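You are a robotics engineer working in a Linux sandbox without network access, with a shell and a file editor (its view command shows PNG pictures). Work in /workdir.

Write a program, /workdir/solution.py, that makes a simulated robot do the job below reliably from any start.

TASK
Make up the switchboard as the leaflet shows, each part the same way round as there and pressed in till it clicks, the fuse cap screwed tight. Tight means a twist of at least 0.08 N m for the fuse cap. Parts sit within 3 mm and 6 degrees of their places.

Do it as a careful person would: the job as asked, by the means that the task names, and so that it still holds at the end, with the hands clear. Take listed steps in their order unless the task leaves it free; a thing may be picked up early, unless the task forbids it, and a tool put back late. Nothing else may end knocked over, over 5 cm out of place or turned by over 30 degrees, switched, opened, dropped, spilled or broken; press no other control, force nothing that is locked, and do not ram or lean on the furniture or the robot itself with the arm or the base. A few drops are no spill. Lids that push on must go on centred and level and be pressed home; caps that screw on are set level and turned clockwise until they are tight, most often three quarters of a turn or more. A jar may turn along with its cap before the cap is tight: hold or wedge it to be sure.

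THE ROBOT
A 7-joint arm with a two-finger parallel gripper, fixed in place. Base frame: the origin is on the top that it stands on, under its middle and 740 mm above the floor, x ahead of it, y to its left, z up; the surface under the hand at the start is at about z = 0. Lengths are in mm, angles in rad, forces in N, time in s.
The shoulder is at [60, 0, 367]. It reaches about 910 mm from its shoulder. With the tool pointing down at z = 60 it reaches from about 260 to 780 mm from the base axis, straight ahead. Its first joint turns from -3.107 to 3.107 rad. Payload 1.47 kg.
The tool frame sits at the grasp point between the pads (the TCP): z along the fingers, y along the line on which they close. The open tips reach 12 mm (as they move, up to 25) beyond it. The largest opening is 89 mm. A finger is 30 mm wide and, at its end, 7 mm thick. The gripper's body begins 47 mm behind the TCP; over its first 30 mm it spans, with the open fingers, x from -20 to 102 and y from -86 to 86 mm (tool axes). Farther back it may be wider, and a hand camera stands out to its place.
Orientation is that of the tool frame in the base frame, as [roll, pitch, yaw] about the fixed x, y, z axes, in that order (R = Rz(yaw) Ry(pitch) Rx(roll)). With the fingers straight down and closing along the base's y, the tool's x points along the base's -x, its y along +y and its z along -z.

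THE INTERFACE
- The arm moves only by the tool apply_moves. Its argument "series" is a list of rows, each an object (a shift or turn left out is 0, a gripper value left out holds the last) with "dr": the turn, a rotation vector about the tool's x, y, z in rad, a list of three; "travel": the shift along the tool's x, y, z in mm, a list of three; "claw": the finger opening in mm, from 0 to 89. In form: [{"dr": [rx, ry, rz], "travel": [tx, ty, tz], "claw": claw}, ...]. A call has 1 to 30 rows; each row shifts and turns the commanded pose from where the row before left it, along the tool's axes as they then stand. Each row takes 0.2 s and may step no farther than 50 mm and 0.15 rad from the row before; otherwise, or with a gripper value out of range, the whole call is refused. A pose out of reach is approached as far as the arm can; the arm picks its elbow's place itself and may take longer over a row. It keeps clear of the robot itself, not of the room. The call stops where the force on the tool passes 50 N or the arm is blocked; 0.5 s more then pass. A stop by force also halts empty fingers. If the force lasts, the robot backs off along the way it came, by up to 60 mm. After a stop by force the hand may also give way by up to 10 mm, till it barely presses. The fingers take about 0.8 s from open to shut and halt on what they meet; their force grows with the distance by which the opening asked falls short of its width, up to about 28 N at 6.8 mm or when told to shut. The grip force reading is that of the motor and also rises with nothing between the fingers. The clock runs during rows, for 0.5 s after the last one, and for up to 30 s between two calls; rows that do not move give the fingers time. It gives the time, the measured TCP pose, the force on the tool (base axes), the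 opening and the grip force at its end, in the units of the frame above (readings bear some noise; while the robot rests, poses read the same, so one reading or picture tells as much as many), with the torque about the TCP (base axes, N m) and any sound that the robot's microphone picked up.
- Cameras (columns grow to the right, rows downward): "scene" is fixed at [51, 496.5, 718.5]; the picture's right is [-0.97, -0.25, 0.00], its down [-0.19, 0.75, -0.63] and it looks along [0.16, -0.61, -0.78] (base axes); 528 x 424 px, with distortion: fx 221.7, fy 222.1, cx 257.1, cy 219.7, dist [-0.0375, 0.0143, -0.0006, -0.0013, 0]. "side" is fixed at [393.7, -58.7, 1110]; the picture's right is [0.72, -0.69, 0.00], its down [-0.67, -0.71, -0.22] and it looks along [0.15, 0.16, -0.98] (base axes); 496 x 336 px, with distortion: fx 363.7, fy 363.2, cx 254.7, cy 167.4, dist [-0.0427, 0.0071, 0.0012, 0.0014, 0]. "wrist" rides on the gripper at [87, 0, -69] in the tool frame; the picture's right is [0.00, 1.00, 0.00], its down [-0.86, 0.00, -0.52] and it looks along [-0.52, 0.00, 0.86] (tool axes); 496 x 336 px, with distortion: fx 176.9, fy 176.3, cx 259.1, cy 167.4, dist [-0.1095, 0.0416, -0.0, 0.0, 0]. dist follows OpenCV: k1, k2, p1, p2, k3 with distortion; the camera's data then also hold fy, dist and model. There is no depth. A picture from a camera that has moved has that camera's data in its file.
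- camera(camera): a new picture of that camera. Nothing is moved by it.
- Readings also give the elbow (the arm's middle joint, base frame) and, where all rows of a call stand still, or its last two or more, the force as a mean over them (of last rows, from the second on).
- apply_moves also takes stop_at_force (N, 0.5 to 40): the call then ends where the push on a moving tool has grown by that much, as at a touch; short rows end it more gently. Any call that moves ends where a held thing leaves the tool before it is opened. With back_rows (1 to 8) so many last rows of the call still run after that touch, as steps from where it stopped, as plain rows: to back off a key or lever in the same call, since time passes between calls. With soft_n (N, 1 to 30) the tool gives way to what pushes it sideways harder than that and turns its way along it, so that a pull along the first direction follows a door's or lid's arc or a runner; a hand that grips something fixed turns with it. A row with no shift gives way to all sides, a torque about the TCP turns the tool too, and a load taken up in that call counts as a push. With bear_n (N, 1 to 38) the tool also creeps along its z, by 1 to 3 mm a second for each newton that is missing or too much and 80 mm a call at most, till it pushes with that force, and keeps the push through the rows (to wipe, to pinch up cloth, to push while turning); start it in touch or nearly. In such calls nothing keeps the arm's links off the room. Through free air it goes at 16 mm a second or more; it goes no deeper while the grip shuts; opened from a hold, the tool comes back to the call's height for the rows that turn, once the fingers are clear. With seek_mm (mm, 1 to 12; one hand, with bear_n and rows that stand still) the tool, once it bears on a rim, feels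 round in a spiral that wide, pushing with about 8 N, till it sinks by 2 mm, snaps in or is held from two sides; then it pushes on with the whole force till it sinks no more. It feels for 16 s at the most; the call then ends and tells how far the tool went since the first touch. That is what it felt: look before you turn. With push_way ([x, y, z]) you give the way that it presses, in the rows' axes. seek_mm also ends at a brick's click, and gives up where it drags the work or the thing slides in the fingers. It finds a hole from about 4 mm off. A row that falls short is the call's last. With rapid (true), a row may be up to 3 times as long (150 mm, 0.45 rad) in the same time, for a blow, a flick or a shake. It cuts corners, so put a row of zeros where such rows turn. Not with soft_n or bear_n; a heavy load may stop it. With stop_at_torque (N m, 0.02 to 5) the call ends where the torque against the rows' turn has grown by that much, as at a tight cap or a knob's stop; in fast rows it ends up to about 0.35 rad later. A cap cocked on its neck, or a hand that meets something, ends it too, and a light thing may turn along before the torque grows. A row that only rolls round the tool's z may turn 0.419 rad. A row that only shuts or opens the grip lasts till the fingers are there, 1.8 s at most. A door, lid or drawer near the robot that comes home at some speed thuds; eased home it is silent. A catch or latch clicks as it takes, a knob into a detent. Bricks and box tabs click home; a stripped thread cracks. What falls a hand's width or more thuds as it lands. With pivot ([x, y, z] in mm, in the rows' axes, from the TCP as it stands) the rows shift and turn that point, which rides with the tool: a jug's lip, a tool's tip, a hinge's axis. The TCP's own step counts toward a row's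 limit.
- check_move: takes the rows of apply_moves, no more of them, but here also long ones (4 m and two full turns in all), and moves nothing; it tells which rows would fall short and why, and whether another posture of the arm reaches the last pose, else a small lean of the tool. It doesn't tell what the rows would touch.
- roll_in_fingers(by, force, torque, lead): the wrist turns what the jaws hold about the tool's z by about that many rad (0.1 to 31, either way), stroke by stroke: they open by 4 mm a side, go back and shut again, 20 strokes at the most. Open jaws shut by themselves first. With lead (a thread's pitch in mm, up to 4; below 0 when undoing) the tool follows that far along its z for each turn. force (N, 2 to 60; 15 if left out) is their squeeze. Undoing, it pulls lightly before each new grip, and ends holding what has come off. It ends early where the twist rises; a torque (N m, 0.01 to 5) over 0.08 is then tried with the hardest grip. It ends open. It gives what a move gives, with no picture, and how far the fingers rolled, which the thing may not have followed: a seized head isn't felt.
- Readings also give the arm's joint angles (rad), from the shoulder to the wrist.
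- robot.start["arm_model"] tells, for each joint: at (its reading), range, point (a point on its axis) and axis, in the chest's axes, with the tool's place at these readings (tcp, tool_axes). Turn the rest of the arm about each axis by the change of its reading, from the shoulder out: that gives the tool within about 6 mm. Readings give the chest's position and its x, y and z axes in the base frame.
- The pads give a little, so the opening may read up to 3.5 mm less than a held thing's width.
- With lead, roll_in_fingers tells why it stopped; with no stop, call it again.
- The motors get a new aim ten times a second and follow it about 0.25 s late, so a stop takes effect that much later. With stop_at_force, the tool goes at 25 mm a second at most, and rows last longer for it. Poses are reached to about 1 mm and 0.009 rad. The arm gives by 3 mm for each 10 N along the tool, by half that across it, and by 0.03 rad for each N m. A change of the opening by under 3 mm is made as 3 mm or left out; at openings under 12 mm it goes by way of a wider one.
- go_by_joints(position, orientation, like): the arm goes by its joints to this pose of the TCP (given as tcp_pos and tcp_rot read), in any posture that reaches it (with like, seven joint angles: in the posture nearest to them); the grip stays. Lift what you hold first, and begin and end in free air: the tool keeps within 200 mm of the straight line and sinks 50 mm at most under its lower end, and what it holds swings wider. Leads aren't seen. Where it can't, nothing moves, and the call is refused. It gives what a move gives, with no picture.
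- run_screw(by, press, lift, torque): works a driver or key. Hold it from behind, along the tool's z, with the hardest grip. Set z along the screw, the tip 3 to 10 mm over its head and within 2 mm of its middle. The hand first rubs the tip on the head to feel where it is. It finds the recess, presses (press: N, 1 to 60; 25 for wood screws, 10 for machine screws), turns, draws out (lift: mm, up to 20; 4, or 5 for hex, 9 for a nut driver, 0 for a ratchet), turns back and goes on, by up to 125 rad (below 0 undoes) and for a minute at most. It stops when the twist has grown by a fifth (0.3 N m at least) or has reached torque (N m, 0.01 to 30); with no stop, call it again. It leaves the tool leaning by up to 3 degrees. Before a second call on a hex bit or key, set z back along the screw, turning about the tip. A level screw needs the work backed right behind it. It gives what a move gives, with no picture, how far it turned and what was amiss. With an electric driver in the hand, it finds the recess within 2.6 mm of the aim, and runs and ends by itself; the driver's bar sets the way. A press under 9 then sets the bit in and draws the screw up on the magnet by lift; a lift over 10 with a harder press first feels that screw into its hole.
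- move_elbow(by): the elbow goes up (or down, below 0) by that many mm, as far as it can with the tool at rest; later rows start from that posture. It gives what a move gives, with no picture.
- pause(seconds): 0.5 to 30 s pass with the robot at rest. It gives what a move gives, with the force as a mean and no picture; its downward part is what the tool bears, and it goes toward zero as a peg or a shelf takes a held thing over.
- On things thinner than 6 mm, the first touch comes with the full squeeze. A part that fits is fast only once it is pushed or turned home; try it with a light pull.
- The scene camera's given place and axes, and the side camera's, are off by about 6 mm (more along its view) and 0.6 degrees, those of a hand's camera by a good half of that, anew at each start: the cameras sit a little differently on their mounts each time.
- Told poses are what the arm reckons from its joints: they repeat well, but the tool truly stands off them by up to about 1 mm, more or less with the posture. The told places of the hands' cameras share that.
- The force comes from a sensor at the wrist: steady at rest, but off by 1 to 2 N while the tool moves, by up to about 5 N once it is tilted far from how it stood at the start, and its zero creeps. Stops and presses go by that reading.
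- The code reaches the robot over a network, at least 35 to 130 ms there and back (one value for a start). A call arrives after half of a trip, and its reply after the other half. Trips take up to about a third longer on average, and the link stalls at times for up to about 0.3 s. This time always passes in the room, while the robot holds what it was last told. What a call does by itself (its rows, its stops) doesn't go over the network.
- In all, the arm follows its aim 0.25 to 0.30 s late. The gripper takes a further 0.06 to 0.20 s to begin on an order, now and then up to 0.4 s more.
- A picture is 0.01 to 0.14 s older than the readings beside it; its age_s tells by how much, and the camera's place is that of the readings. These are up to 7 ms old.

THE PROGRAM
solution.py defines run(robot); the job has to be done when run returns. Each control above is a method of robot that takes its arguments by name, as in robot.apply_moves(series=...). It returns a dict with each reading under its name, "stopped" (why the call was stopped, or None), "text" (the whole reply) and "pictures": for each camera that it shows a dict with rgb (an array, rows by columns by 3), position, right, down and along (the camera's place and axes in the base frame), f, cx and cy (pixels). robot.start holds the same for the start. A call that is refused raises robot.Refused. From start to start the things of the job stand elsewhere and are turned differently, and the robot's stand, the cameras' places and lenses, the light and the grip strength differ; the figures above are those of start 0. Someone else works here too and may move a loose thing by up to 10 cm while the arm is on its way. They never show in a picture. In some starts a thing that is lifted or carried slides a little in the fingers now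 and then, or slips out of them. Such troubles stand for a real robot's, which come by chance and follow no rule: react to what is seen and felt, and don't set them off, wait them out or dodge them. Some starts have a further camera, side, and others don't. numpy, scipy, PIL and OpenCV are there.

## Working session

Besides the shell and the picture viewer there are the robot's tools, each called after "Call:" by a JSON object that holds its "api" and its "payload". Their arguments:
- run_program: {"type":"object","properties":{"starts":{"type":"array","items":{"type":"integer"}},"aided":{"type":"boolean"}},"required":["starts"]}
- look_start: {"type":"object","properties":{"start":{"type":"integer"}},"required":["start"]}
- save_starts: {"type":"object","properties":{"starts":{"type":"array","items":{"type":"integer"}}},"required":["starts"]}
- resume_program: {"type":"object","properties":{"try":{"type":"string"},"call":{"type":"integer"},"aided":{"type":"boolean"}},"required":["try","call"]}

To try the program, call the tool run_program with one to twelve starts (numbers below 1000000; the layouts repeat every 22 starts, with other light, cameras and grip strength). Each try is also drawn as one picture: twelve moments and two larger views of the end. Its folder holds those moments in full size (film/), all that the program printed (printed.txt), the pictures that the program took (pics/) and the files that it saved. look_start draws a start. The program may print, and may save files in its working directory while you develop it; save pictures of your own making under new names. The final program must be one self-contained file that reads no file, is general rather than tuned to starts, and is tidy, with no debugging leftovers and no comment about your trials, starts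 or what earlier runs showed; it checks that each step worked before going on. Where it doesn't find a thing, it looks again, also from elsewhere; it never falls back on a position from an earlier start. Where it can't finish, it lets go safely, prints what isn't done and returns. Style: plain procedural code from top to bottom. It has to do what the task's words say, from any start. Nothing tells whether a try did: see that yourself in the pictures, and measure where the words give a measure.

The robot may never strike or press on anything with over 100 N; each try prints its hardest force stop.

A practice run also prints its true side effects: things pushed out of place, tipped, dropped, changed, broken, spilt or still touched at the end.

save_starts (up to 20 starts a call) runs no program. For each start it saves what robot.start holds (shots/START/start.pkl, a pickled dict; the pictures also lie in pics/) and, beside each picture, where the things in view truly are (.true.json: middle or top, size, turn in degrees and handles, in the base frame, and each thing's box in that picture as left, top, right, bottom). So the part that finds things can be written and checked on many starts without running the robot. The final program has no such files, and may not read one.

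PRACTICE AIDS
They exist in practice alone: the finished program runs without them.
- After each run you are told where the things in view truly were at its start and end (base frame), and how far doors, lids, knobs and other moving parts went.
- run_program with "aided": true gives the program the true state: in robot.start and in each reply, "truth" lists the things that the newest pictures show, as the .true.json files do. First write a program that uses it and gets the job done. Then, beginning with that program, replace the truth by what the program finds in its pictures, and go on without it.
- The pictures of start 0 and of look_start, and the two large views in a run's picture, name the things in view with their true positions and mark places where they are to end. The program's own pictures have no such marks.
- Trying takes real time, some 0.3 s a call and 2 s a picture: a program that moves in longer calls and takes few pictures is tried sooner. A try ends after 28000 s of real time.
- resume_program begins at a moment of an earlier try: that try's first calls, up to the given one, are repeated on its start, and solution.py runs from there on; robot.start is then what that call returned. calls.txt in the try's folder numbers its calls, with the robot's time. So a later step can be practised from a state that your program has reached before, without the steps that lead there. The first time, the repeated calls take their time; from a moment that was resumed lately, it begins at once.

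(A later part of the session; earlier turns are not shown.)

```bash
cd /workdir; cat dev/p4_find.py
```

```text
# ---------------------------------------------------------------- finding the kit and its parts

WORLD = {'things': [], 'fitted': [], 'open': []}
FLOOR = (-640, -400, 640, 330)
RESTS = [turn(v) for v in ((0, 0, 0), (0, np.pi / 2, 0), (0, -np.pi / 2, 0), (np.pi / 2, 0, 0), (-np.pi / 2, 0, 0), (0, np.pi, 0))]
SIZES = {name: max(1.3 * cv2.contourArea(np.float32(pieces[0][1])), 140) for name, pieces in SHAPES.items()}
# How far a part that does not lie on flat ground may have shifted and turned since it was last seen.
IN_HOLE, WEDGED = (2, 2, .01, .3, .3, .01), (2, 2, .5, .5, .5, .5)
HOMES = {'grid': placed(-255, 127, 19), 'face plate': placed(255, 127, 24)}


def spins(angles):
    return Rotation.from_rotvec(np.outer(angles, UP)).as_matrix()


def find_kit(view):
    """The kit's likeliest pose in a wide view, with how well it matches."""
    view.update(code=colour_codes(view), range=view['free'] * 1500.)
    view['usual'] = CAMERA['suits'].max(0)[view['code']] - 1.2
    patches = [('cream', 0, 0, 57, 100, 60), ('grey', -255, 127, 32, 100, 8), ('gold', 255, 127, 32, 100, 8),
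               *[(stuff, x, y, 32, 100, 4) for stuff, x in (('grey', -255), ('gold', 255)) for y in (62, 192)],
               ('mat', 0, 150, 12, 110, 35), ('mat', -270, -50, 12, 100, 50), ('mat', 270, -50, 12, 100, 50),
               ('wood', 0, -170, 0, 300, 35)]
    model = np.array([(x + a * (2 * u - 1), y + b * (2 * v - 1), z, 0, 0, 1, 1, STUFF[stuff])
                      for stuff, x, y, z, a, b in patches for u in spread(7, 1) for v in spread(b, 20)], np.float32)

    def score(states):
        return likeness(model, states * (1, 1, 0), spins(states[:, 2]), [view])

    spots = np.mgrid[-300:900:22, -800:800:22, 57:58].reshape(3, -1).T.astype(np.float32)
    index, seen = lookup(view, spots)
    pale = cv2.blur(np.float32(CAMERA['suits'][STUFF['cream'], view['code']] > view['usual']), (11, 11))
    spots = spots[seen & (pale.take(index) > .6) & (np.hypot(spots[:, 0], spots[:, 1]) < 850)]
    states = np.array([(x, y, yaw) for x, y, _ in spots for yaw in np.arange(0, 2 * np.pi, .11)]).reshape(-1, 3)
    if not len(states):
        return 0, None
    scores = np.concatenate([score(batch) for batch in np.array_split(states, 1 + len(states) // 2000)])
    match, state = max((climb(score, states[k], (12, 12, .06), 6) for k in np.argsort(-scores)[:8]), key=lambda found: found[0])
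    return match, placed(*state[:2], 0, state[2])


def sharpen_kit(kit, views):
    """Moves the kit's pose till the box, the grid and the plate cover their pixels."""
    rows = [surface('box', 10)] + [surface(name, 7) + np.r_[home[0], np.zeros(5)] for name, home in HOMES.items()]
    model = np.vstack([part[part[:, 5] > -.5] for part in rows]).astype(np.float32)
    for view in views:
        explain(view, [])
    _, state = climb(lambda states: likeness(model, states * (1, 1, 0), spins(states[:, 2]), views),
                     (*kit[0][:2], yaw_of(kit)), (18, 18, .05), 8, 64)
    return placed(*state[:2], 0, state[2])


def set_kit(kit):
    WORLD['kit'] = WORLD['board'] = kit
    leaflet = chain(kit, (np.array([0., 215, 0]), turn((-np.pi / 6, 0, 0))))
    WORLD['fixed'] = [('box', kit), ('mat', kit), ('stand', placed()), ('leaflet', leaflet)]
    WORLD['bounds'] = [('table', kit), ('walls', kit), ('box margin', kit), ('easel', leaflet)]


def known(but=None):
    """All things whose places are known, as (name, pose)."""
    fitted = [(name, chain(WORLD['board'], place)) for name, place in WORLD['fitted']]
    return WORLD['fixed'] + fitted + [(thing['name'], thing['pose']) for thing in WORLD['things'] if thing is not but]


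def height_map(things):
    """The top of what stands at each mm of the kit's frame."""
    heights, slabs = np.zeros((FLOOR[3] - FLOOR[1], FLOOR[2] - FLOOR[0]), np.float32), []
    for name, pose in things:
        if name not in ('leaflet', 'stand'):
            slabs += [carry(chain(inverse(WORLD['kit']), pose), corners_of(piece)) for piece in SHAPES[name]]
    for corners in sorted(slabs, key=lambda corners: corners[:, 2].max()):
        cv2.fillConvexPoly(heights, cv2.convexHull(np.int32(np.round(corners[:, :2] - FLOOR[:2]))), float(corners[:, 2].max()))
    return heights


def ground_under(heights, points):
    spots = (points[..., :2] - WORLD['kit'][0][:2]) @ WORLD['kit'][1][:2, :2] - FLOOR[:2] + .5
    return heights[spots[..., 1].astype(int).clip(0, heights.shape[0] - 1), spots[..., 0].astype(int).clip(0, heights.shape[1] - 1)]


def resting(name, heights, spots, rotations):
    """The positions at which a part, so turned and with its centre over these spots, touches the ground."""
    hull = np.vstack([surface(name, 7)[:, :3], *[corners_of(piece) for piece in SHAPES[name][:2]]])
    positions = np.c_[spots, np.zeros(len(spots))] - rotations @ centre_of(name)
    points = hull @ rotations.transpose(0, 2, 1) + positions[:, None]
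    return positions + np.outer((ground_under(heights, points) - points[..., 2]).max(1), UP)


def best_views(views, point, count):
    """The views that show a point best, and not all from one side."""
    ring = point + np.array([(0, 0, 10), (18, 0, 0), (-18, 0, 0), (0, 18, 0), (0, -18, 0)], np.float32)
    worth = [lookup(view, ring)[1].mean() ** 2 * (eye_of(view)[0] - point)[2] / np.linalg.norm(eye_of(view)[0] - point) ** 2.5
             for view in views]
    return [views[k] for k in np.argsort(worth)[::-1][:count] if worth[k] > .25 * max(worth)]


def strange_spots(views, heights, margin):
    """Places where something unexplained stands in all the views that show them, largest first."""
    x, y = np.mgrid[-490 - margin:490 + margin:2.5, -240 - margin:212 + margin:2.5]
    points = carry(WORLD['kit'], np.stack([x, y, 0 * x], -1))
    points[..., 2] = ground_under(heights, points) + 7
    points, strange, weight = points.astype(np.float32), 0, 1e-3
    made = np.maximum(*[CAMERA['suits'][k:STUFF['mat']:3].max(0) for k in (0, 2)])
    for view in views:
        index, seen = lookup(view, points)
        sight = eye_of(view)[0] - points
        worth = seen * (250 * sight[..., 2] / (sight ** 2).sum(-1)) ** 3
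        strange, weight = strange + worth * (made[view['code']] > view['usual'] + .3).take(index), weight + worth
    solid = (ndimage.uniform_filter(strange / weight, 3) > .65) & (weight > .15) & in_play(points) & ~on_board(points)
    inner = ndimage.gaussian_filter(ndimage.distance_transform_edt(solid), 1.5)
    spots = []
    while inner.max() > .9 and len(spots) < 40:
        peak = np.unravel_index(inner.argmax(), inner.shape)
        apart_by = np.hypot(x - x[peak], y - y[peak])
        mass = inner ** 2 * (apart_by < 20)
        spots.append(np.tensordot(mass, points, 2) / mass.sum())
        inner[apart_by < 16 + 3 * inner[peak]] = 0
    return spots


def settle(name, views, heights, spot, rotation, play=(4, 4, .2, .2, .2), rounds=6, gap=5):
    """Improves a guess at how a part lies. Returns its likeness and pose."""
    def poses(states):
        rotations = Rotation.from_rotvec(states[:, 2:]).as_matrix() @ rotation
        return resting(name, heights, states[:, :2], rotations), rotations

    def score(states):
        positions, rotations = poses(states)
        return likeness(surface(name, gap), positions, rotations, views) - 15 * (positions + rotations @ centre_of(name))[:, 2]

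    _, state = climb(score, (*spot[:2], 0, 0, 0), play, rounds, 80)
    positions, rotations = poses(state[None])
    return likeness_at(name, (positions[0], rotations[0]), views), (positions[0], rotations[0])


def guesses(names, views, heights, spot):
    """The likeliest ways in which parts of these names could lie at a spot, as (likeness, pose, name)."""
    around = spins(np.arange(16) * np.pi / 8 + RANDOM.random())
    slope = np.cross(ground_under(heights, spot + 36 * around[:, :, 0]).clip(0, 14) @ around[:, :, 0], UP)
    lies = [(np.eye(3), rest) for rest in RESTS]
    if np.linalg.norm(slope) > 14:
        lies += [(turn(slope / np.linalg.norm(slope) * angle), RESTS[0]) for angle in (.4, .8, -.4, -.8)]
    rough, shifts = [], np.tile([(0, 0, 0), (6, 0, 0), (-6, 0, 0), (0, 6, 0), (0, -6, 0)], (16, 1))
    for name, (k, (tip, rest)) in itertools.product(names, enumerate(lies)):
        if name not in ROUND or k not in (2, 3, 4, 5):
            rotations = np.repeat(tip @ around @ rest, 5, 0)
            along = rotations[:, :, 0] * np.tile((0, 9, -9, 18, -18), 16)[:, None]
            spots = (spot + (along if name.endswith('bar') else shifts))[:, :2]
            scores = likeness(surface(name, 7), resting(name, heights, spots, rotations), rotations, views)
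            rough.append((scores.max() + (200 if k == 0 else 0), name, spots[scores.argmax()], rotations[scores.argmax()]))
    rough.sort(key=lambda guess: -guess[0])
    rough = [guess for guess in rough if guess[1] not in ROUND][:6] + [guess for guess in rough if guess[1] in ROUND][:3]
    found = [(*settle(name, views, heights, start, rotation), name) for _, name, start, rotation in rough]
    return sorted(found, key=lambda guess: -guess[0])


def look_alikes(name):
    """The shifts and turns after which a part looks nearly the same."""
    if name.endswith('bar'):
        return [placed(x) for x in (0, -10.5, 10.5)]
    if name in ROUND:
        return [placed(), (2 * centre_of(name), RESTS[5])]
    count = 4 if name in ('fan regulator', 'socket', 'charger') else 2 if name.endswith(('switch', 'push')) else 1
    return [placed(yaw=2 * np.pi * k / count) for k in range(count)]


def marks_shown(name, pose, views):
    """How much darker a part's marks and holes show than the face round them, from 0 to 1; .2 if no view faces them."""
    ratios, cross = [], np.array([(1, 0), (0, 1), (-1, 0), (0, -1)])
    for (_, outline, low, high), view in itertools.product([piece for piece in SHAPES[name] if piece[0] == 'mark'], views):
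        half = np.ptp(outline, axis=0) / 2
        points = carry(pose, np.c_[outline.mean(0) + np.vstack([cross * half * .4, cross * (half + 2.2)]), np.full(8, high)])
        sight = eye_of(view)[0] - points[0]
        if np.sign(low) * sight @ pose[1][:, 2] > .4 * np.linalg.norm(sight) and lookup(view, points)[1].all():
            shades = cv2.remap(view['rgb'], np.float32(project(eye_of(view), points))[None], None, cv2.INTER_LINEAR)[0].mean(1) + 5
            ratios.append(shades[:4].mean() / np.median(shades[4:]))
    return 1 - np.mean(ratios) if ratios else .2


def grounded(name, pose, heights, eye):
    """A pose, slid along the line of sight till the part touches the ground."""
    sight = pose[0] - eye[0]
    for _ in range(4):
        rest = resting(name, heights, carry(pose, centre_of(name))[None, :2], pose[1][None])[0]
        pose = shifted(pose, sight / sight[2] * np.clip(.6 * (rest - pose[0])[2], -3, 3))
    return pose


def levelled(name, rotation):
    """The nearest turn in which a part lies on one of its flats, and how far off that is."""
    sides = [np.r_[-rotation[2, :2], 0] + 1e-9] if name in ROUND else [*np.eye(3)[:2], *-np.eye(3)[:2]]
    taper = .09 if size_of(name)[1] == 45 else 0
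    normals = np.array([-UP, UP, *[side / np.linalg.norm(side) - taper * UP for side in sides]]) @ rotation.T
    lowest = normals[normals[:, 2].argmin()]
    angle, axis = np.arctan2(np.hypot(*lowest[:2]), -lowest[2]), np.cross(UP, lowest)
    return turn(axis * angle / (np.linalg.norm(axis) + 1e-9)) @ rotation, angle


def polish(name, views, heights, rough):
    """The exact pose of a part that lies about so, its marks the right way round, and how well it matches."""
    if name in ROUND and rough[1][2, 2] < 0:
        rough = chain(rough, look_alikes(name)[1])
    fits, even = [], np.ptp(ground_under(heights, carry(rough, corners_in(name) * (1.2, 1.2, 1)))) < 1
    for pose in [chain(rough, change) for change in look_alikes(name)[:1 if name == 'fuse' else 4]]:
        level, off = levelled(name, pose[1])
        if off < .3:
            flat = resting(name, heights, carry(pose, centre_of(name))[None, :2], level[None])[0], level
            fits.append(align(views, name, flat, (3, 3, .2, .01, .01, 3), rounds=9))
        if off > .1:
            fit, share = align(views, name, pose, (3, 3, 1, 2, 2, 3), rounds=12)
            if len(views) == 1:
                fit, share = align(views, name, grounded(name, fit, heights, eye_of(views[0])), (3, 3, .2, 1, 1, 1))
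            fits.append((fit, share - (.1 if even else .03)))
    return max(fits, key=lambda fit: fit[1] + .4 * marks_shown(name, fit[0], views))


def likeness_at(name, pose, views):
    return likeness(surface(name, 2), pose[0][None], pose[1][None], views)[0]


def identify(views, heights, spot, expected=None):
    """What could lie at a spot: for each likely name, how well it matches and its pose."""
    names = sorted(set(WORLD['open']) - {*FRAMES, 'fuse'} | ({expected['name']} if expected else set()))
    found = guesses(names, views, heights, spot) if views and names else []
    fits = [(expected['name'], *polish(expected['name'], views, heights, expected['pose']))] if expected and found else []
    for match, rough, name in found:
        if match > max(.1 * SIZES[name], .7 * found[0][0]) and not any(
                share > .72 and SIZES[other] == SIZES[name] for other, _, share in fits):
            fits.append((name, *polish(name, views, heights, rough)))
    if not fits:
        return {}
    first, pose, _ = max(fits, key=lambda fit: fit[2] + .5 * likeness_at(*fit[:2], views) / max(found[0][0], 1))
    for name in names:
        if name != first and SIZES[name] == SIZES[first] and likeness_at(name, pose, views) > .65 * likeness_at(first, pose, views):
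            fits.append((name, *polish(name, views, heights, pose)))
    matches, options = [likeness_at(name, pose, views) for name, pose, _ in fits], {}
    for (name, pose, share), match in zip(fits, matches):
        quality = share + .3 * min(match / SIZES[name], 1.5) + .5 * match / max(*matches, found[0][0], 1)
        if share > .4 and quality > options.get(name, (1.15,))[0]:
            options[name] = quality, pose
    if not options and expected and fits[0][2] > .6 and matches[0] > 0:
        options[fits[0][0]] = 1.15, fits[0][1]
    return options


def rummage(name, views, spot, likely):
    """Tries a missing part in all attitudes round a spot, and enters it if it is there.

    This finds the thin fuse; where the part is likely to be, it also finds one that has tumbled onto the board.
    """
    centre, fits, heights, scatter = centre_of(name), [], height_map(known()), 55 if name == 'fuse' else 25
    if name not in missing() or not views or not (name == 'fuse' or likely and on_board(spot, 40)):
        return
    for view in views:
        explain(view, known())

    def score(centres, rotations):
        return likeness(surface(name, 4 if name == 'fuse' else 6), centres - rotations @ centre, rotations, views)

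    def quality(fit):
        middle, match = carry(fit[0], centre), likeness_at(name, fit[0], views) / SIZES[name]
        standing = name == 'fuse' and abs(fit[0][1][2, 2]) > .97
        plain = in_play(middle) and (match > 1.2 or likely and on_board(middle) != standing)
        return plain * (fit[1] + .4 * marks_shown(name, fit[0], views) + min(.3 * match, 2 * match, .2))

    for rest in [RESTS[0], *([RESTS[1]] * 6 if name == 'fuse' else RESTS)]:
        tips = RANDOM.normal(size=(12000, 3)) * RANDOM.choice((0, 0, .4), (12000, 1))
        rotations = spins(RANDOM.uniform(0, 7, 12000)) @ Rotation.from_rotvec(tips).as_matrix() @ rest
        centres = RANDOM.normal((*spot[:2], 72 + size_of(name).min() / 3), (scatter, scatter, 8), (12000, 3))
        if name == 'fuse':
            centres[:, 2] = ground_under(heights, centres) + 3 + 13 * abs(rotations[:, 2, 2]) * RANDOM.integers(2, size=12000)
        scores = np.concatenate([score(centres[k:k + 2000], rotations[k:k + 2000]) for k in range(0, 12000, 2000)])
        for k in np.argsort(-scores)[:5]:
            _, state = climb(lambda states: score(states[:, :3], Rotation.from_rotvec(states[:, 3:]).as_matrix() @ rotations[k]),
                             (*centres[k], 0, 0, 0), np.array([4, 4, 4, .2, .2, .2]) / (3 if name == 'fuse' else 1), 8, 80)
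            rotation = turn(state[3:]) @ rotations[k]
            fits.append(align(views, name, (state[:3] - rotation @ centre, rotation), np.full(6, 3), rounds=12))
    pose, share = max((align(views, name, chain(rough, change), np.full(6, 3), rounds=12)
                       for rough, _ in sorted(fits, key=quality)[-5:] for change in look_alikes(name)), key=quality)
    log('rummage share %.2f like %.2f marks %.2f' % (share, likeness_at(name, pose, views) / SIZES[name], marks_shown(name, pose, views)), carry(inverse(WORLD['kit']), carry(pose, centre)).round(), 't%d' % np.degrees(tilt_of(pose)))  # dev
    DEV['last'] = pose  # dev
    if share > .65 and quality((pose, share)) > .8:
        WORLD['things'].append({'name': name, 'pose': pose, 'options': {name: (1 + share, pose)}, 'play': WEDGED})


def named(name):
    return [thing for thing in WORLD['things'] if thing['name'] == name]


def missing():
    return {name for name in WORLD['open'] if len(named(name)) < WORLD['open'].count(name)}


def on_board(points, margin=0):
    """Whether points lie over the board, once the grid closes it."""
    return (abs(carry(inverse(WORLD['board']), points)[..., :2]) < np.add((113, 75), margin)).all(-1) & (len(WORLD['fitted']) > 2)


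def in_play(points):
    """Whether a part could lie at these points: neither behind the leaflet nor in the robot's stand."""
    x, y, _ = np.moveaxis(carry(inverse(WORLD['kit']), points), -1, 0)
    return (y < np.where(abs(x) < 260, 207, 330)) & (np.hypot(points[..., 0], points[..., 1]) > 140)


def assign():
    """Gives each thing the name that suits it, so that no name is used more often than it is wanted."""
    things, names = WORLD['things'], WORLD['open']
    table = np.array([[thing['options'].get(name, (0,))[0] for name in names] for thing in things]).reshape(len(things), len(names))
    WORLD['things'] = []
    for row, column in zip(*optimize.linear_sum_assignment(table, maximize=True)):
        if table[row, column] > 0:
            thing = things[row]
            if thing.get('name') != names[column]:
                thing.update(name=names[column], pose=thing['options'][names[column]][1])
            WORLD['things'].append(thing)


def add_thing(options):
    """Enters a thing, unless a better match already stands in its place."""
    name = max(options, key=lambda name: options[name][0])
    new = {'name': name, 'pose': options[name][1], 'options': options}
    for thing in WORLD['things']:
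        if thing['name'] not in FRAMES and np.linalg.norm(middle_of(thing) - middle_of(new)) < 17:
            if max(quality for quality, _ in thing['options'].values()) < options[name][0]:
                thing.update(new)
            return
    WORLD['things'].append(new)


def middle_of(thing):
    return carry(thing['pose'], centre_of(thing['name']))


def discover(views, margin=0):
    """Enters the parts that the views show and that are not yet known. Returns the spots that stay unexplained."""
    for view in views:
        explain(view, known())
    heights, left = height_map(known()), []
    for spot in strange_spots(views, heights, margin):
        inside = [depth_in(piece, carry(inverse(thing['pose']), [spot]))[0] > -8
                  for thing in WORLD['things'] if thing['name'] not in FRAMES for piece in SHAPES[thing['name']]]
        if not any(inside):
            options = identify(best_views(views, spot, 3), heights, spot)
            if options:
                add_thing(options)
            else:
                left.append(spot)
    assign()
    return left
```

```bash
cd /workdir; cat dev/p5_room.py dev/p6_grips.py
```

```text
# ---------------------------------------------------------------- reach and room

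ARM = {}
STEERED = [0, 1, 3, 4, 5, 6]


def read_arm(start):
    model, chest = start['arm_model'], (np.array(start['chest position']), np.array(start['chest axes']).T)
    axes, limits = np.array(model['axis']) @ chest[1].T, np.array(model['range']) + (.08, -.08)
    limits[3, 0] = .6
    ARM.update(at=np.array(model['at']), limits=limits, points=carry(chest, model['point']),
               axes=axes / np.linalg.norm(axes, axis=1)[:, None],
               tool=chain(chest, (np.array(model['tcp']), Rotation.from_matrix(np.array(model['tool_axes']).T).as_matrix())))


def forward(joints):
    """The tool's pose at these joint angles, and a point on each joint's axis and its direction."""
    link, points, axes = placed(), [], []
    for point, axis, angle in zip(ARM['points'], ARM['axes'], joints - ARM['at']):
        points.append(link[1] @ point + link[0])
        axes.append(link[1] @ axis)
        rotation = turn(axis * angle)
        link = chain(link, (point - rotation @ point, rotation))
    return chain(link, ARM['tool']), np.array(points), np.array(axes)


def bearing(point):
    """The direction in which a point lies from the shoulder, and how far out."""
    x, y = (point - ARM['points'][0])[:2]
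    return np.arctan2(y, x), np.hypot(x, y)


def joints_for(pose, seed=None):
    """Joint angles with the elbow straight up that bring the tool to a pose, or None."""
    position, axes = pose
    if seed is None:
        way, spin = bearing(position - 167 * axes[:, 2])[0], np.arctan2(axes[1, 0] + axes[0, 1], axes[0, 0] - axes[1, 1])
        seed = way, .2, 0, 1.8, 0, 1.2, (way - spin + np.pi) % (2 * np.pi) - np.pi
    joints = np.array(seed, float)
    for _ in range(25):
        tool, points, ways = forward(joints)
        miss = np.r_[(position - tool[0]) / 300, cv2.Rodrigues(axes @ tool[1].T)[0].ravel()]
        if np.linalg.norm(miss) < 1e-3:
            return joints
        slopes = np.vstack([np.cross(ways, tool[0] - points).T / 300, ways.T])[:, STEERED]
        step = np.linalg.solve(slopes.T @ slopes + 1e-3 * np.eye(6), slopes.T @ miss)
        joints[STEERED] += step * min(1, .5 / abs(step).max())
        joints = joints.clip(*ARM['limits'].T)
    return None


def own_boxes(name):
    """Boxes that enclose a shape, each as rows of its three axes, its centre and its half sizes."""
    if (name, 'boxes') not in MODELS:
        boxes = []
        for _, outline, low, high in SHAPES[name]:
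            centre, half = (*outline.mean(0), (low + high) / 2), np.r_[np.ptp(outline, axis=0), high - low] / 2
            if len(outline) > 8:
                boxes += [np.vstack([turn(UP * k * np.pi / 4), centre, half * (1, .42, 1)]) for k in range(4)]
            elif high - low > .6:
                boxes.append(np.vstack([np.eye(3), centre, half]))
        MODELS[name, 'boxes'] = np.array(boxes)
    return MODELS[name, 'boxes']


def solids(things):
    """The enclosing boxes of (name, pose) pairs."""
    rows = []
    for name, pose in things:
        boxes = own_boxes(name).copy()
        boxes[:, :4] = boxes[:, :4] @ pose[1].T
        boxes[:, 3] += pose[0]
        rows.append(boxes)
    return np.concatenate(rows)


def hand(tool, opening):
    return solids(fingers(tool, opening) + [('palm', tool)])


def forearm(joints):
    points = forward(joints)[1]
    return solids([('link', (spot, WORLD['kit'][1])) for spot in np.linspace(points[3], points[4], 4)[2:]])


def obstacles(but=None):
    return solids(known(but) + WORLD['bounds'])


def gaps(ours, theirs, shifts, enough=12.):
    """The least distance between two sets of boxes for each shift of the first: at most enough, below 0 where they meet."""
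    offsets = np.einsum('jak,ijk->ija', theirs[:, :3], ours[:, None, 3] - theirs[:, 3])
    distances = (abs(offsets) - theirs[:, 4]).max(2) - np.linalg.norm(ours[:, 4], axis=1)[:, None]
    rows, columns = np.nonzero(distances < enough + np.linalg.norm(shifts, axis=1).max())
    a, b = ours[rows], theirs[columns]
    ways = np.concatenate([a[:, :3], b[:, :3], np.cross(a[:, :3, None], b[:, None, :3]).reshape(-1, 9, 3)], 1)
    lengths = np.linalg.norm(ways, axis=2, keepdims=True)
    ways = np.where(lengths > 1e-3, ways / (lengths + 1e-9), a[:, :1])
    spans = sum(abs(ways @ box[:, :3].transpose(0, 2, 1)) @ box[:, 4, :, None] for box in (a, b))
    return (abs(ways @ (a - b)[:, 3, :, None] + ways @ shifts.T) - spans).max(1).min(0, initial=enough)


def gap(ours, theirs, enough=12.):
    return gaps(ours, theirs, np.zeros((1, 3)), enough)[0]


def view_pose(target, distance, spin=0.):
    """Joint angles from which the wrist camera looks at a point, or None."""
    way = bearing(target)[0]
    for lean in (0, .2, -.2, .4, -.4, .6, -.6, .8, 1.):
        axes = turn(UP * way) @ turn((0, -lean, 0)) @ down(spin)
        tool = target - axes @ ((87, 0, -69) + distance * np.array([-.24, 0, .97])), axes
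        joints = joints_for(tool)
        if joints is None or not .7 < joints[3] < 2.8 or gap(hand(tool, 89), solids([('stand', placed())]), 45) < 40:
            continue
        if 'kit' not in WORLD or gap(np.vstack([hand(tool, 89), forearm(joints)]), obstacles(), 25) > 20:
            return joints
    return None

# ---------------------------------------------------------------- choosing grips

STANDOFF = 50
SLIDES = np.array([(side, 0, depth) for side in range(-14, 15, 2) for depth in np.arange(-7, 13, 1.25)])


def size_of(name):
    """The size of the piece by which a part is gripped."""
    return np.ptp(corners_of(SHAPES[name][0]), axis=0)


def grip_at(width, yaw, x, y, tips, lean=0.):
    """A grip from above, the fingertips at that height: the tool's pose on the part, and the width."""
    axes = turn((0, lean, 0)) @ down(yaw)
    return (np.array([x, y, tips]) - axes[:, 2] * fingertip(width), axes), width


def fitting_grips(name):
    """The grips in which a part can be fitted, each after its cost."""
    width, ends = size_of(name)[1], (0, np.pi)
    if name == 'grid':
        return [*[(1 + row / 34, *grip_at(50, yaw + np.pi / 2, 0, row, 3)) for yaw in ends for row in (-34, 34)],
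                *[(3, *grip_at(width, yaw, 70, 0, 3)) for yaw in ends]]
    if name == 'face plate':
        return [(abs(x) / 150 + 5 * abs(lean), *grip_at(width, yaw, x, 0, 2 + 15 * abs(lean), lean))
                for yaw in ends for x in (-67, 0, 67) for lean in (0, -.12, .12, -.24, .24)]
    if name.endswith('bar'):
        return [(abs(x) / 10, *grip_at(width, yaw, x, 0, 5)) for yaw in ends for x in (0, -8, 8)]
    if name in ROUND:
        slanted = [(1, *grip_at(width, yaw, 15 * np.cos(lean) - 1.2, 0, 31 - 2 / np.tan(lean) - 15 * np.sin(lean), lean))
                   for yaw in ends for lean in (.65, .8, .95, 1.1) if name == 'fuse']
        return [(0, *grip_at(width, yaw, 0, 0, 25 if name == 'fuse' else 4)) for yaw in np.arange(12) * np.pi / 6] + slanted
    return [(abs(x) / 20, *grip_at(width, yaw, x, 0, 24.5)) for yaw in ends for x in (0, 5, -5)]


def lowest_lift(place, grip, width, others):
    """How far above its place a held part must stay, for the hand to clear what is there."""
    lifts = np.arange(-1.5, 20, .5)
    room = np.minimum(*[gaps(hand(chain(place, grip), opening), others, np.outer(lifts, UP)) for opening in (width - 1.5, width + 7)])
    return lifts[room > .4].min(initial=99)


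def room_for(thing, tool, width, others, shifts):
    """For each shift of a grip: how much room the fingers have at their best opening, and that opening."""
    own, openings = solids([(thing['name'], thing['pose'])]), np.minimum(width + np.array([6, 10, 17, 28]), min(3 * width + 6, 88))
    rooms = np.array([np.minimum(gaps(hand(tool, opening), others, shifts), gaps(hand(tool, opening), own, shifts) - 1)
                      for opening in openings]).round(1)
    return np.minimum(rooms.max(0), gaps(hand(tool, width), others, shifts) + .5), openings[rooms.clip(None, 6).argmax(0)]


def way_in(thing, tool, width, part, others, least=1.3):
    """How the hand gets to a grip and away with the part: a plan with its cost, or None."""
    (room,), (opening,) = room_for(thing, tool, width, others, np.zeros((1, 3)))
    joints = joints_for(tool) if room > least else None
    for way in (UP - tool[1][:, 2], -tool[1][:, 2]) if joints is not None else ():
        way = way / np.linalg.norm(way)
        hover = joints_for(shifted(tool, way * STANDOFF), joints)
        path = np.outer((0, 10, 20, 35, STANDOFF), way)
        hand_gaps, part_gaps = (gaps(ours, others, path) for ours in (hand(tool, opening), solids([(thing['name'], part)])))
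        if hover is None or abs(hover - joints).max() > .6 or gap(np.vstack([forearm(joints), forearm(hover)]), others) < 8:
            continue
        if hand_gaps.min() > least - .5 and part_gaps.min() > min(part_gaps[0], 0) - .5:
            tried = sum(distance < 10 and angle < .7 for distance, angle in (apart(tool, old) for old in thing.get('tried', [])))
            cost = .3 * max(4 - room, 0) + 2 * tried + 3 * max(.8 - joints[3], joints[3] - 2.95, 0)
            return {'cost': cost, 'tool': tool, 'width': width, 'opening': opening, 'way': way, 'hover': hover}
    return None


def fitting_plan(thing, place):
    """The best way to pick a part up so that it can be fitted at once, or None."""
    name, others, plans = thing['name'], obstacles(thing), []
    poses = [thing['pose']] if name in FRAMES or tilt_of(thing['pose']) < .06 else []
    if name == 'fuse':
        ends = [chain(thing['pose'], end) for end in look_alikes(name)]
        poses = [chain(pose, placed(yaw=np.arctan2(pose[1][2, 1], pose[1][2, 0]))) for pose in ends]
    for pose, (cost, grip, width) in itertools.product(poses, fitting_grips(name)):
        plan = way_in(thing, chain(pose, grip), width, pose, others, .3 if name == 'fuse' else 1.3)
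        for spin in same_turns(name)[::2 if name in ROUND else 1] if plan else ():
            goal = chain(WORLD['board'], chain(place, placed(yaw=spin)))
            if name in ROUND and not cost and abs(chain(goal, grip)[1][:, 0] @ WORLD['board'][1][:, 0]) < .95:
                continue
            joints = joints_for(chain(shifted(goal, UP * 20), grip))
            if joints is not None and gap(forearm(joints), others, 25) > 20:
                extra = .25 * lowest_lift(goal, grip, width, others) + .1 * abs(joints[6]) + .1 * abs(plan['hover'][6])
                plans.append({**plan, 'cost': plan['cost'] + cost + extra, 'grip': grip, 'spin': spin})
    return min((plan for plan in plans if plan['cost'] < 12), key=lambda plan: plan['cost'], default=None)


def approaches(thing):
    """The ways to come at a part: cost, the tool's axes on the part, width, and the turn that closing gives the part."""
    name, upward, ways = thing['name'], thing['pose'][1][2], []
    size = size_of(name)
    closings, skews = list(zip(np.eye(3)[:2], size)), (0, -.2, .2, -.4, .4)
    if name in ROUND and abs(upward[2]) > .8:
        closings, skews = [(axes[0], size[0]) for axes in spins(np.arange(12) * np.pi / 12)], (0,)
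    elif name in ROUND:
        closings = [(np.cross(upward, UP) / np.hypot(*upward[:2]), size[0]), (UP, size[2])][:1 if name == 'fuse' else 2]
    for (closing, width), sign, lean, skew in itertools.product(closings, (1, -1), np.arange(-7, 8) * .16, skews):
        if abs(closing @ upward) < .87 and width < 65:
            along = (closing @ upward) * closing - upward
            along = turn(closing * lean) @ along / np.linalg.norm(along)
            ways.append((along @ upward + 1 + 2.5 * abs(skew), np.c_[np.cross(sign * closing, along), sign * closing, along], width, skew))
    return sorted(ways, key=lambda way: way[0])


def hold_costs(name, axes):
    """For each slide of the fingertips from the middle of a part: a cost that grows as the pads cover less of it."""
    size = size_of(name) * np.where(abs(axes[:, 1]) > .9, 0, 1)
    if name in ROUND and not axes[2, 1]:
        size = size * UP
    patch = (np.array(list(itertools.product(*[spread(length, 1) for length in size]))) - .5) * size @ axes
    inside = np.minimum(15 - abs(patch[:, 0] - SLIDES[:, :1]), SLIDES[:, 2:] - patch[:, 2])
    covered = ((inside + .5) / 6.5).clip(0, 1).sum(1)
    return 4 / np.sqrt(covered + 1e-3) + .01 * np.hypot(SLIDES[:, 0], SLIDES[:, 2] - 9)


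def rests_for(name, axes):
    """The ways in which a part may be let go over flat ground, as (cost, pose over the origin)."""
    rests, closing = [], axes[:, 1]
    lies = RESTS[:5] if name not in ROUND or closing[2] else [RESTS[0], turn(closing * np.pi / 2), turn(-closing * np.pi / 2)]
    for k, lie in enumerate(lies):
        tool = lie @ axes
        for tip in (0, .1, .2, .35, .5)[:1 if k else 0 if name == 'fuse' else 5 if name in ROUND else 3] if abs(tool[2, 1]) < .1 and tool[2, 2] < .2 else ():
            rotation = turn(-tool[:, 1] * tip * np.sign(tool[2, 0])) @ lie
            position = -rotation @ centre_of(name) * (1, 1, 0) - UP * (corners_in(name) @ rotation[2]).min()
            rests.append((4 * (k > 0) + 2 * tip + (1 + rotation[2] @ axes[:, 2]) / 2, (position, rotation)))
    return rests


def free_spots(thing):
    """Flat, clear places at an easy reach, the handiest first."""
    heights, spots = height_map(known(thing)), []
    patch = np.c_[np.mgrid[-44:45:4, -44:45:4].reshape(2, -1).T, np.zeros(23 * 23)]
    patch = patch[np.linalg.norm(patch, axis=1) < 45]
    for x, y in itertools.product(range(-380, 381, 20), (-230, -200, -165, -68, -30, 10, 130)):
        spot = carry(WORLD['kit'], (x, y, 0))
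        ground, reach = ground_under(heights, spot + patch), bearing(spot)[1]
        if np.ptp(ground) < .5 and ground[0] < 13 and 330 < reach < 620:
            cost = abs(reach - 460) + .3 * np.linalg.norm(spot - thing['pose'][0]) + .2 * (ground_under(heights, spot + 2 * patch) > 20).sum()
            spots.append((cost, spot + UP * ground[0]))
    return [spot for _, spot in sorted(spots, key=lambda spot: spot[0])]


def set_down_plan(thing, grip, width, rest, spots, others, least=1.3):
    """Where a held part can be set down in this rest, with the hand turned much as it took it: a plan, or None."""
    taken = chain(thing['pose'], grip)
    heading = yaw_of(taken) - bearing(taken[0])[0] - yaw_of(chain(rest, grip))
    for spin, spot in itertools.product((0, .6, -.6, 1.2, -1.2, 1.9, -1.9, 2.6, -2.6), spots[:6]):
        part = chain(placed(*spot, bearing(spot)[0] + heading + spin), rest)
        plan = way_in({'name': thing['name'], 'pose': part}, chain(part, grip), width, part, others, least)
        if plan and plan['cost'] < 2 / least ** 2 and plan['hover'][5] > -.6:
            return {**plan, 'part': part, 'ground': spot[2]}
    return None


def staging_plan(thing):
    """The best way to pick a part up so that it can be set down handier, upright if that can be, or None."""
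    name, others, spots, best = thing['name'], obstacles(thing), free_spots(thing), {'cost': 14}
    middle, table = middle_of(thing), solids([('table', placed())])
    for cost, axes, width, skew in approaches(thing):
        costs = cost + hold_costs(name, axes)
        grip = corners_of(SHAPES[name][0]).mean(0) - axes[:, 2] * fingertip(width), axes
        part = chain((middle, turn(UP * skew)), shifted(thing['pose'], -middle))
        tool, rests = chain(part, grip), rests_for(name, axes)
        if not rests or costs.min() + min(extra for extra, _ in rests) > best['cost'] - .1 or joints_for(tool) is None:
            continue
        room, _ = room_for(thing, tool, width, others, SLIDES @ tool[1].T)
        for extra, rest in rests if room.max() > 1.3 else ():
            low = chain(rest, grip)
            clear = gaps(hand(low, width), table, SLIDES @ low[1].T) > 2.5
            totals = np.where(clear & (room > 1.3), costs + extra + .3 * (4 - room).clip(0), 99)
            k = totals.argmin()
            slid = shifted(grip, axes @ SLIDES[k])
            plan = way_in(thing, chain(part, slid), width, part, others) if totals[k] < best['cost'] else None
            if plan and plan['cost'] + costs[k] + extra < best['cost'] and set_down_plan(thing, slid, width, rest, spots, others):
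                best = {**plan, 'cost': plan['cost'] + costs[k] + extra, 'grip': slid, 'rest': rest}
    return best if 'rest' in best else None
```

```bash
cd /workdir; cat dev/p7_move.py dev/p8_look.py
```

```text
# ---------------------------------------------------------------- moving

NOW = {'held': None, 'clicks': 0}
STIFFNESS = 3.3


def note(reply):
    NOW.update(tool=(np.array(reply['tcp_pos']), Rotation.from_euler('xyz', reply['tcp_rot']).as_matrix()),
               joints=np.array(reply['joint angles']), force=np.array(reply['force']), opening=reply['opening'],
               stopped=reply['stopped'], clicks=NOW['clicks'] + any(sound in reply['text'] for sound in ('snap', 'click')))
    log_reply(reply)  # dev
    return reply


def act(rows, **options):
    return note(NOW['robot'].apply_moves(series=rows, **options))


def set_opening(opening):
    act([{'claw': float(np.clip(opening, 0, 89))}, {}])


def slide(goal, step=40, **options):
    """Moves the tool straight to a pose. Tells whether it got there unhindered."""
    position, axes = NOW['tool']
    twist, shift = turn_of(axes.T @ goal[1]), goal[0] - position
    count = min(int(max(np.linalg.norm(shift) / step, np.linalg.norm(twist) / .12)) + 1, 29)
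    act([{'dr': list(twist / count), 'travel': list(shift / count @ axes @ turn(twist * k / count))} for k in range(count)] + [{}], **options)
    return not NOW['stopped'] and apart(NOW['tool'], goal)[0] < 3


def reach(goal):
    """Moves the tool to a pose and takes out what it misses it by."""
    for _ in range(3):
        distance, angle = apart(NOW['tool'], goal)
        if distance > .3 or angle > .004:
            slide(goal)


def touch_down(depth):
    """Lowers the tool slowly by so much. Tells whether it met something."""
    slide(shifted(NOW['tool'], -UP * depth), 1.2, stop_at_force=3)
    return bool(NOW['stopped'])


def press(lowest, limit):
    """Pushes down step by step, giving way sideways, till a click, the force limit or the lowest height."""
    zero, clicks, load = NOW['force'], NOW['clicks'], np.zeros(3)
    for _ in range(30):
        left = NOW['tool'][0][2] - lowest
        if NOW['clicks'] > clicks or load[2] > limit or left < .4:
            break
        act([{'travel': list(np.r_[.1 * load[:2], -min(left + .3, 1.8 if load[2] > 4 else 3.5)] @ NOW['tool'][1])}, {}])
        load = NOW['force'] - zero
        log('~%.1f/%.0f,%.0f,%.0f' % (NOW['tool'][0][2] - lowest, *load), end=' ')  # dev
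    NOW['depth'] = NOW['tool'][0][2]
    if load[2] > 3:
        act([{'travel': list(UP * load[2] / STIFFNESS @ NOW['tool'][1])}])
    log('click' if NOW['clicks'] > clicks else 'no click')  # dev


def holding():
    return NOW['held'] is not None and abs(NOW['opening'] - NOW['width']) < 3.5


def held_pose(tool=None):
    return chain(tool or NOW['tool'], inverse(NOW['grip']))


def spare_room(route):
    """Whether the hand and its load stay clear of all things along a route of joint angles, and by how much more than need be."""
    path = np.vstack([np.linspace(a, b, 3 + int(abs(b - a).max() * 7)) for a, b in zip(route, route[1:])])
    tools, others = [forward(joints)[0] for joints in path], obstacles(NOW['held'])
    room = []
    for joints, tool in zip(path, tools):
        load = [solids([(NOW['held']['name'], held_pose(tool))])] if NOW['held'] else []
        room.append(gap(np.vstack([hand(tool, NOW['opening']), forearm(joints), *load]), others, 45))
    need = [room[end] - 2 + .15 * np.linalg.norm([tool[0] - tools[end][0] for tool in tools], axis=1) for end in (0, -1)]
    return min(room) > min(room[0], room[-1], 10) - 3, (room - np.minimum(np.minimum(*need), 42)).min()


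def swing(joints, halvings=3):
    """Goes to these joint angles in one joint move; where that is refused, in shorter ones or straight."""
    position, axes = forward(joints)[0]
    try:
        note(NOW['robot'].go_by_joints(position=list(position), orientation=list(Rotation.from_matrix(axes).as_euler('xyz')),
                                       like=list(joints)))
    except NOW['robot'].Refused:
        log('refused', NOW['joints'].round(2), joints.round(2), sys.exc_info()[1])  # dev
        if not halvings:
            slide((position, axes), 20, stop_at_force=10)
        elif swing((NOW['joints'] + joints) / 2, halvings - 1):
            swing(joints, halvings - 1)
    return not NOW['stopped'] and apart(NOW['tool'], (position, axes))[0] < 10


def fly(goal):
    """Goes to these joint angles, over all that is in the way. Tells whether it got there."""
    start, raised, best = NOW['joints'], -np.eye(7)[1], ((False, -np.inf), None)
    for stops in ([], *[[(start + goal) / 2 + raised * by] for by in (.2, .4)],
                  *[[start + raised * by, goal + raised * by] for by in (.2, .4, .7)]):
        if best[0] < (True, 0):
            best = max(best, (spare_room([start, *stops, goal]), stops), key=lambda option: option[0])
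    (clear, _), stops = best
    log('fly %d %.0f%s' % (len(stops), best[0][1], '' if clear else ' UNSAFE'), end=' ')  # dev
    for joints in [*stops, goal]:
        arrived = clear and swing(joints)
        if NOW['stopped'] or NOW['held'] and not holding():
            return False
    return arrived


def snapshot():
    act([{}])
    picture = NOW['robot'].camera(camera='wrist')['pictures']['wrist']  # final
    reply = NOW['robot'].camera(camera='wrist'); picture = reply['pictures']['wrist']; log_picture(picture, reply)  # dev
    return view_from(picture, NOW['tool'], NOW['opening'])


def tour(targets):
    """Views of (point, distance, spin) targets, as far as they can be had."""
    views = []
    for target, distance, spin in targets:
        joints = view_pose(np.array(target, float), distance, spin)
        if joints is not None and (fly if 'kit' in WORLD else swing)(joints):
            views.append(snapshot())
    return views

# ---------------------------------------------------------------- looking

ROUNDS = ((0, 140), (-260, 100), (-380, -60), (-200, -90), (0, -140), (200, -90), (380, -60), (260, 100))
OUTSKIRTS = ((-500, 150), (-500, -200), (-250, -280), (0, -280), (250, -280), (500, -200), (500, 150))
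LEVEL = (20, 20, .01, .01, .01, 10)


def locate_kit():
    """Finds the kit and measures the box. Returns the close views that were taken."""
    for target in ((430, 0, 0), (350, -300, 0), (350, 300, 0), (100, -450, 0), (100, 450, 0)):
        wide = tour([(target, 540, 0)])
        match = 0
        for level in (1.1, .85, 1.4):
            if wide and match < 45:
                learn_colours(level * CAMERA['cast'])
                match, kit = find_kit(wide[0])
        log('kit match', match)  # dev
        if match >= 45:
            set_kit(kit)
            views = tour([(kit[0] + UP * 40, 260, spin) for spin in (-1.5, 0, 1.5)])
            (kit,), share = fit_edges(views, [(edges_of('box'), sharpen_kit(kit, wide + views), 1)], (8, 6, 4, 2), LEVEL, True)
            log('box share', share, kit[0], yaw_of(kit))  # dev
            if share > .5:
                floor = carry(kit, [(x, y, 15) for x in range(-70, 71, 10) for y in (-30, -22, 22, 30)])
                learn_colours(np.mean([np.median(pixels(view['rgb'], project(eye_of(view), floor)), 0) for view in views], 0)
                              / (200, 193, 173))
                set_kit(kit)
                return views
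            CAMERA['error'] = np.zeros(6)
    raise RuntimeError('the kit was not found')


def locate_frame(thing, views):
    """Measures where the grid or the plate lies, searching round its last place if need be. Tells whether it was found."""
    name, rough, heights = thing['name'], thing['pose'], height_map(known(thing))
    level = placed(yaw=yaw_of(rough))[1]
    for view in views:
        explain(view, known(thing))
    for scatter in (0, 30, 70):
        if scatter:
            spots = thing['pose'][0] + RANDOM.normal(size=(6, 3)) * scatter
            close = best_views(views, thing['pose'][0], 3) or views
            _, rough = max((settle(name, close, heights, spot, level, (30, 30, .15, .15, .2), 14, 9) for spot in spots),
                           key=lambda found: found[0])
        play = (10, 10, 5, 5, 5, 5) if scatter or tilt_of(rough) > .02 else LEVEL
        (pose,), share = fit_edges(views, [(edges_of(name), rough, 0)], (4, 3, 2, 1.5), play)
        log(name, 'scatter', scatter, 'share %.2f' % share)  # dev
        if share > .55:
            thing['pose'] = pose
            return True
    return False


def find_frame(thing):
    """Looks round the last place of the grid or the plate, from several sides, till it is found."""
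    spot = thing['pose'][0]
    for distance, spins_to_try in ((320, (-1.2, 0, 1.2)), (420, (-.6, .6, 1.8)), (260, (-1.8, -.3, .9))):
        views = tour([(spot, distance, spin) for spin in spins_to_try])
        if views and locate_frame(thing, views):
            return True
    raise RuntimeError('the %s was not found' % thing['name'])


def look_closer(spots):
    """Takes two more looks at each spot and enters what is there, while parts are missing."""
    for spot in spots:
        if missing():
            log('closer', carry(inverse(WORLD['kit']), spot).round())  # dev
            discover(tour([(spot, 210, spin) for spin in (-.8, .8)]), 120)


def survey():
    """Finds the kit and all its parts, and calibrates the camera on the way."""
    views = locate_kit()
    views += tour([(carry(WORLD['kit'], (x, y, 25)), 290, 0) for x, y in ROUNDS])
    for name, home in (*HOMES.items(), ('fuse', placed(0, 150, 12))):
        pose = chain(WORLD['kit'], home)
        WORLD['things'].append({'name': name, 'pose': pose, 'options': {name: (9, pose)}, 'play': IN_HOLE})
    frames = [thing for thing in WORLD['things'][:2] if locate_frame(thing, views)]
    poses, _ = fit_edges(views, [(edges_of('box'), WORLD['kit'], 1)] + [(edges_of(thing['name']), thing['pose'], 1) for thing in frames],
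                         (4, 3, 2, 1.5), LEVEL, True)
    set_kit(poses[0])
    for thing, pose in zip(frames, poses[1:]):
        thing['pose'] = pose
    look_closer(discover(views)[:5])
    log_world()  # dev


def forget(thing):
    WORLD['things'] = [other for other in WORLD['things'] if other is not thing]


def review(views):
    """Forgets the parts that the views show to be gone, and enters the new ones. Returns the unexplained spots."""
    for thing in [thing for thing in WORLD['things'] if thing['name'] not in FRAMES and not thing.get('play')]:
        close = [view for view in views if np.linalg.norm(eye_of(view)[0] - middle_of(thing)) < 330]
        for view in close:
            explain(view, known(thing))
        close = [view for view in close if lookup(view, carry(thing['pose'], corners_in(thing['name'])))[1].mean() > .7]
        if close and likeness_at(thing['name'], thing['pose'], close) < .1 * SIZES[thing['name']]:
            log('gone', thing['name'])  # dev
            forget(thing)
    return discover(views, 120)


def hunt(name):
    """Looks all over the table for a part."""
    log('hunt', name)  # dev
    rounds = [[(carry(WORLD['kit'], (x, y, 25)), 290, spin) for x, y in ((0, 0), *ROUNDS)] for spin in (0, 1.2)]
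    rounds.append([(carry(WORLD['kit'], (x, y, 0)), 330, 0) for x, y in OUTSKIRTS])
    for targets in rounds:
        views = tour(targets)
        left = review(views)
        for target, _, _ in targets:
            rummage(name, best_views(views, target + UP * 50, 3), target, False)
        if not named(name):
            look_closer(left[:4])
        if named(name):
            return
    raise RuntimeError('the %s was not found' % name)


def inspect(thing, views):
    """Measures a loose part anew and checks what it is. Tells whether it is still known under its name."""
    name, before = thing['name'], thing['pose']
    if name in FRAMES:
        return locate_frame(thing, views) or find_frame(thing)
    for view in views:
        explain(view, known(thing))
    if thing.get('play') and len(thing.get('tried', [])) < 4:
        pose, share = align(views, name, before, thing['play'])
        options = {name: (1 + share, pose)} if share > .2 else {}
    else:
        options = identify(views, height_map(known(thing)), middle_of(thing), thing)
    log('inspect', name, {k: round(float(v[0]), 2) for k, v in options.items()})  # dev
    earlier = {other: quality for other, (quality, _) in thing['options'].items()}
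    for other, (quality, pose) in options.items():
        options[other] = quality + .5 * max(earlier.get(other, 0) - max(earlier.values()), -.2), pose
    thing.update(options=options, name=None)
    assign()
    if thing['name'] != name:
        NOW['missed'] = before
        return False
    pose = thing['pose']
    unsure = abs(pose[1][2, 2]) < .6 and (name in ROUND or marks_shown(name, pose, views) < .3)
    twins = [chain(chain(pose, change), placed(yaw=spin)) for change in look_alikes(name)[:4 if unsure else 1] for spin in same_turns(name)]
    thing['pose'] = min(twins, key=lambda twin: apart(twin, before)[1])
    log_truth(name, thing['pose'], before)  # dev
    return True


def hide(view, things):
    """Masks what these things cover in a view."""
    if things:
        view['free'] = view['free'] & ~ndimage.binary_dilation(trace(eye_of(view), things)[1], iterations=3)


def measure_board(views):
    """Measures the board's place by its topmost frame."""
    name, place = [('box', placed()), *[part for part in WORLD['fitted'] if part[0] in FRAMES]][-1]
    for view in views:
        if name == 'grid':
            hide(view, [(other, chain(WORLD['board'], spot)) for other, spot in WORLD['fitted'][3:]])
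        if NOW['held']:
            hide(view, [(NOW['held']['name'], held_pose())])
    (pose,), share = fit_edges(views, [(edges_of(name), chain(WORLD['board'], place), int(name == 'box'))],
                               (3, 2, 1.5), (1, 1, .01, .01, .01, 1))
    log('board %.2f' % share, (chain(inverse(WORLD['kit']), chain(pose, inverse(place)))[0][:2]).round(1), '%.2f' % np.degrees(yaw_of(pose) - yaw_of(WORLD['kit'])), end=' ')  # dev
    if share > .4:
        WORLD['board'] = chain(pose, inverse(place))


def measure_grip(view):
    """Checks whether the part has slid in the fingers, and notes how it sits now. Tells whether it could be made out."""
    name, start, axes = NOW['held']['name'], held_pose(), NOW['tool'][1]
    explain(view, [])
    if name in FRAMES:
        (pose,), share = fit_edges([view], [(edges_of(name), start, 0)], (8, 5, 3, 2, 1.5), (3, 3, 2, 5, 5, 1))
        slid = share > .4 and (apart(pose, start)[0] > 2.5 or apart(pose, start)[1] > .012)
        before = share  # dev
    else:
        before = align([view], name, start, (.5, .5, .4, .1, .1, .2), axes, 4)[1]
        guesses = [shifted(start, shift) for shift in (0 * UP, -4 * UP, -8 * UP, 5 * axes[:, 0], -5 * axes[:, 0])]
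        pose, share = max((align([view], name, guess, (2, .5, 4, .2, 3, .3), axes, 10) for guess in guesses[:1 if before > .5 else 5]),
                          key=lambda fit: fit[1])
        slid = share > max(before + .2, .55)
    log('grip %.2f %.2f' % (before, share), 'SLID' * bool(slid), (axes.T @ (pose[0] - start[0])).round(1), np.degrees(axes.T @ turn_of(pose[1] @ start[1].T)).round(0), end=' ')  # dev
    if slid:
        NOW['grip'] = chain(inverse(pose), NOW['tool'])
    return share > .15
```

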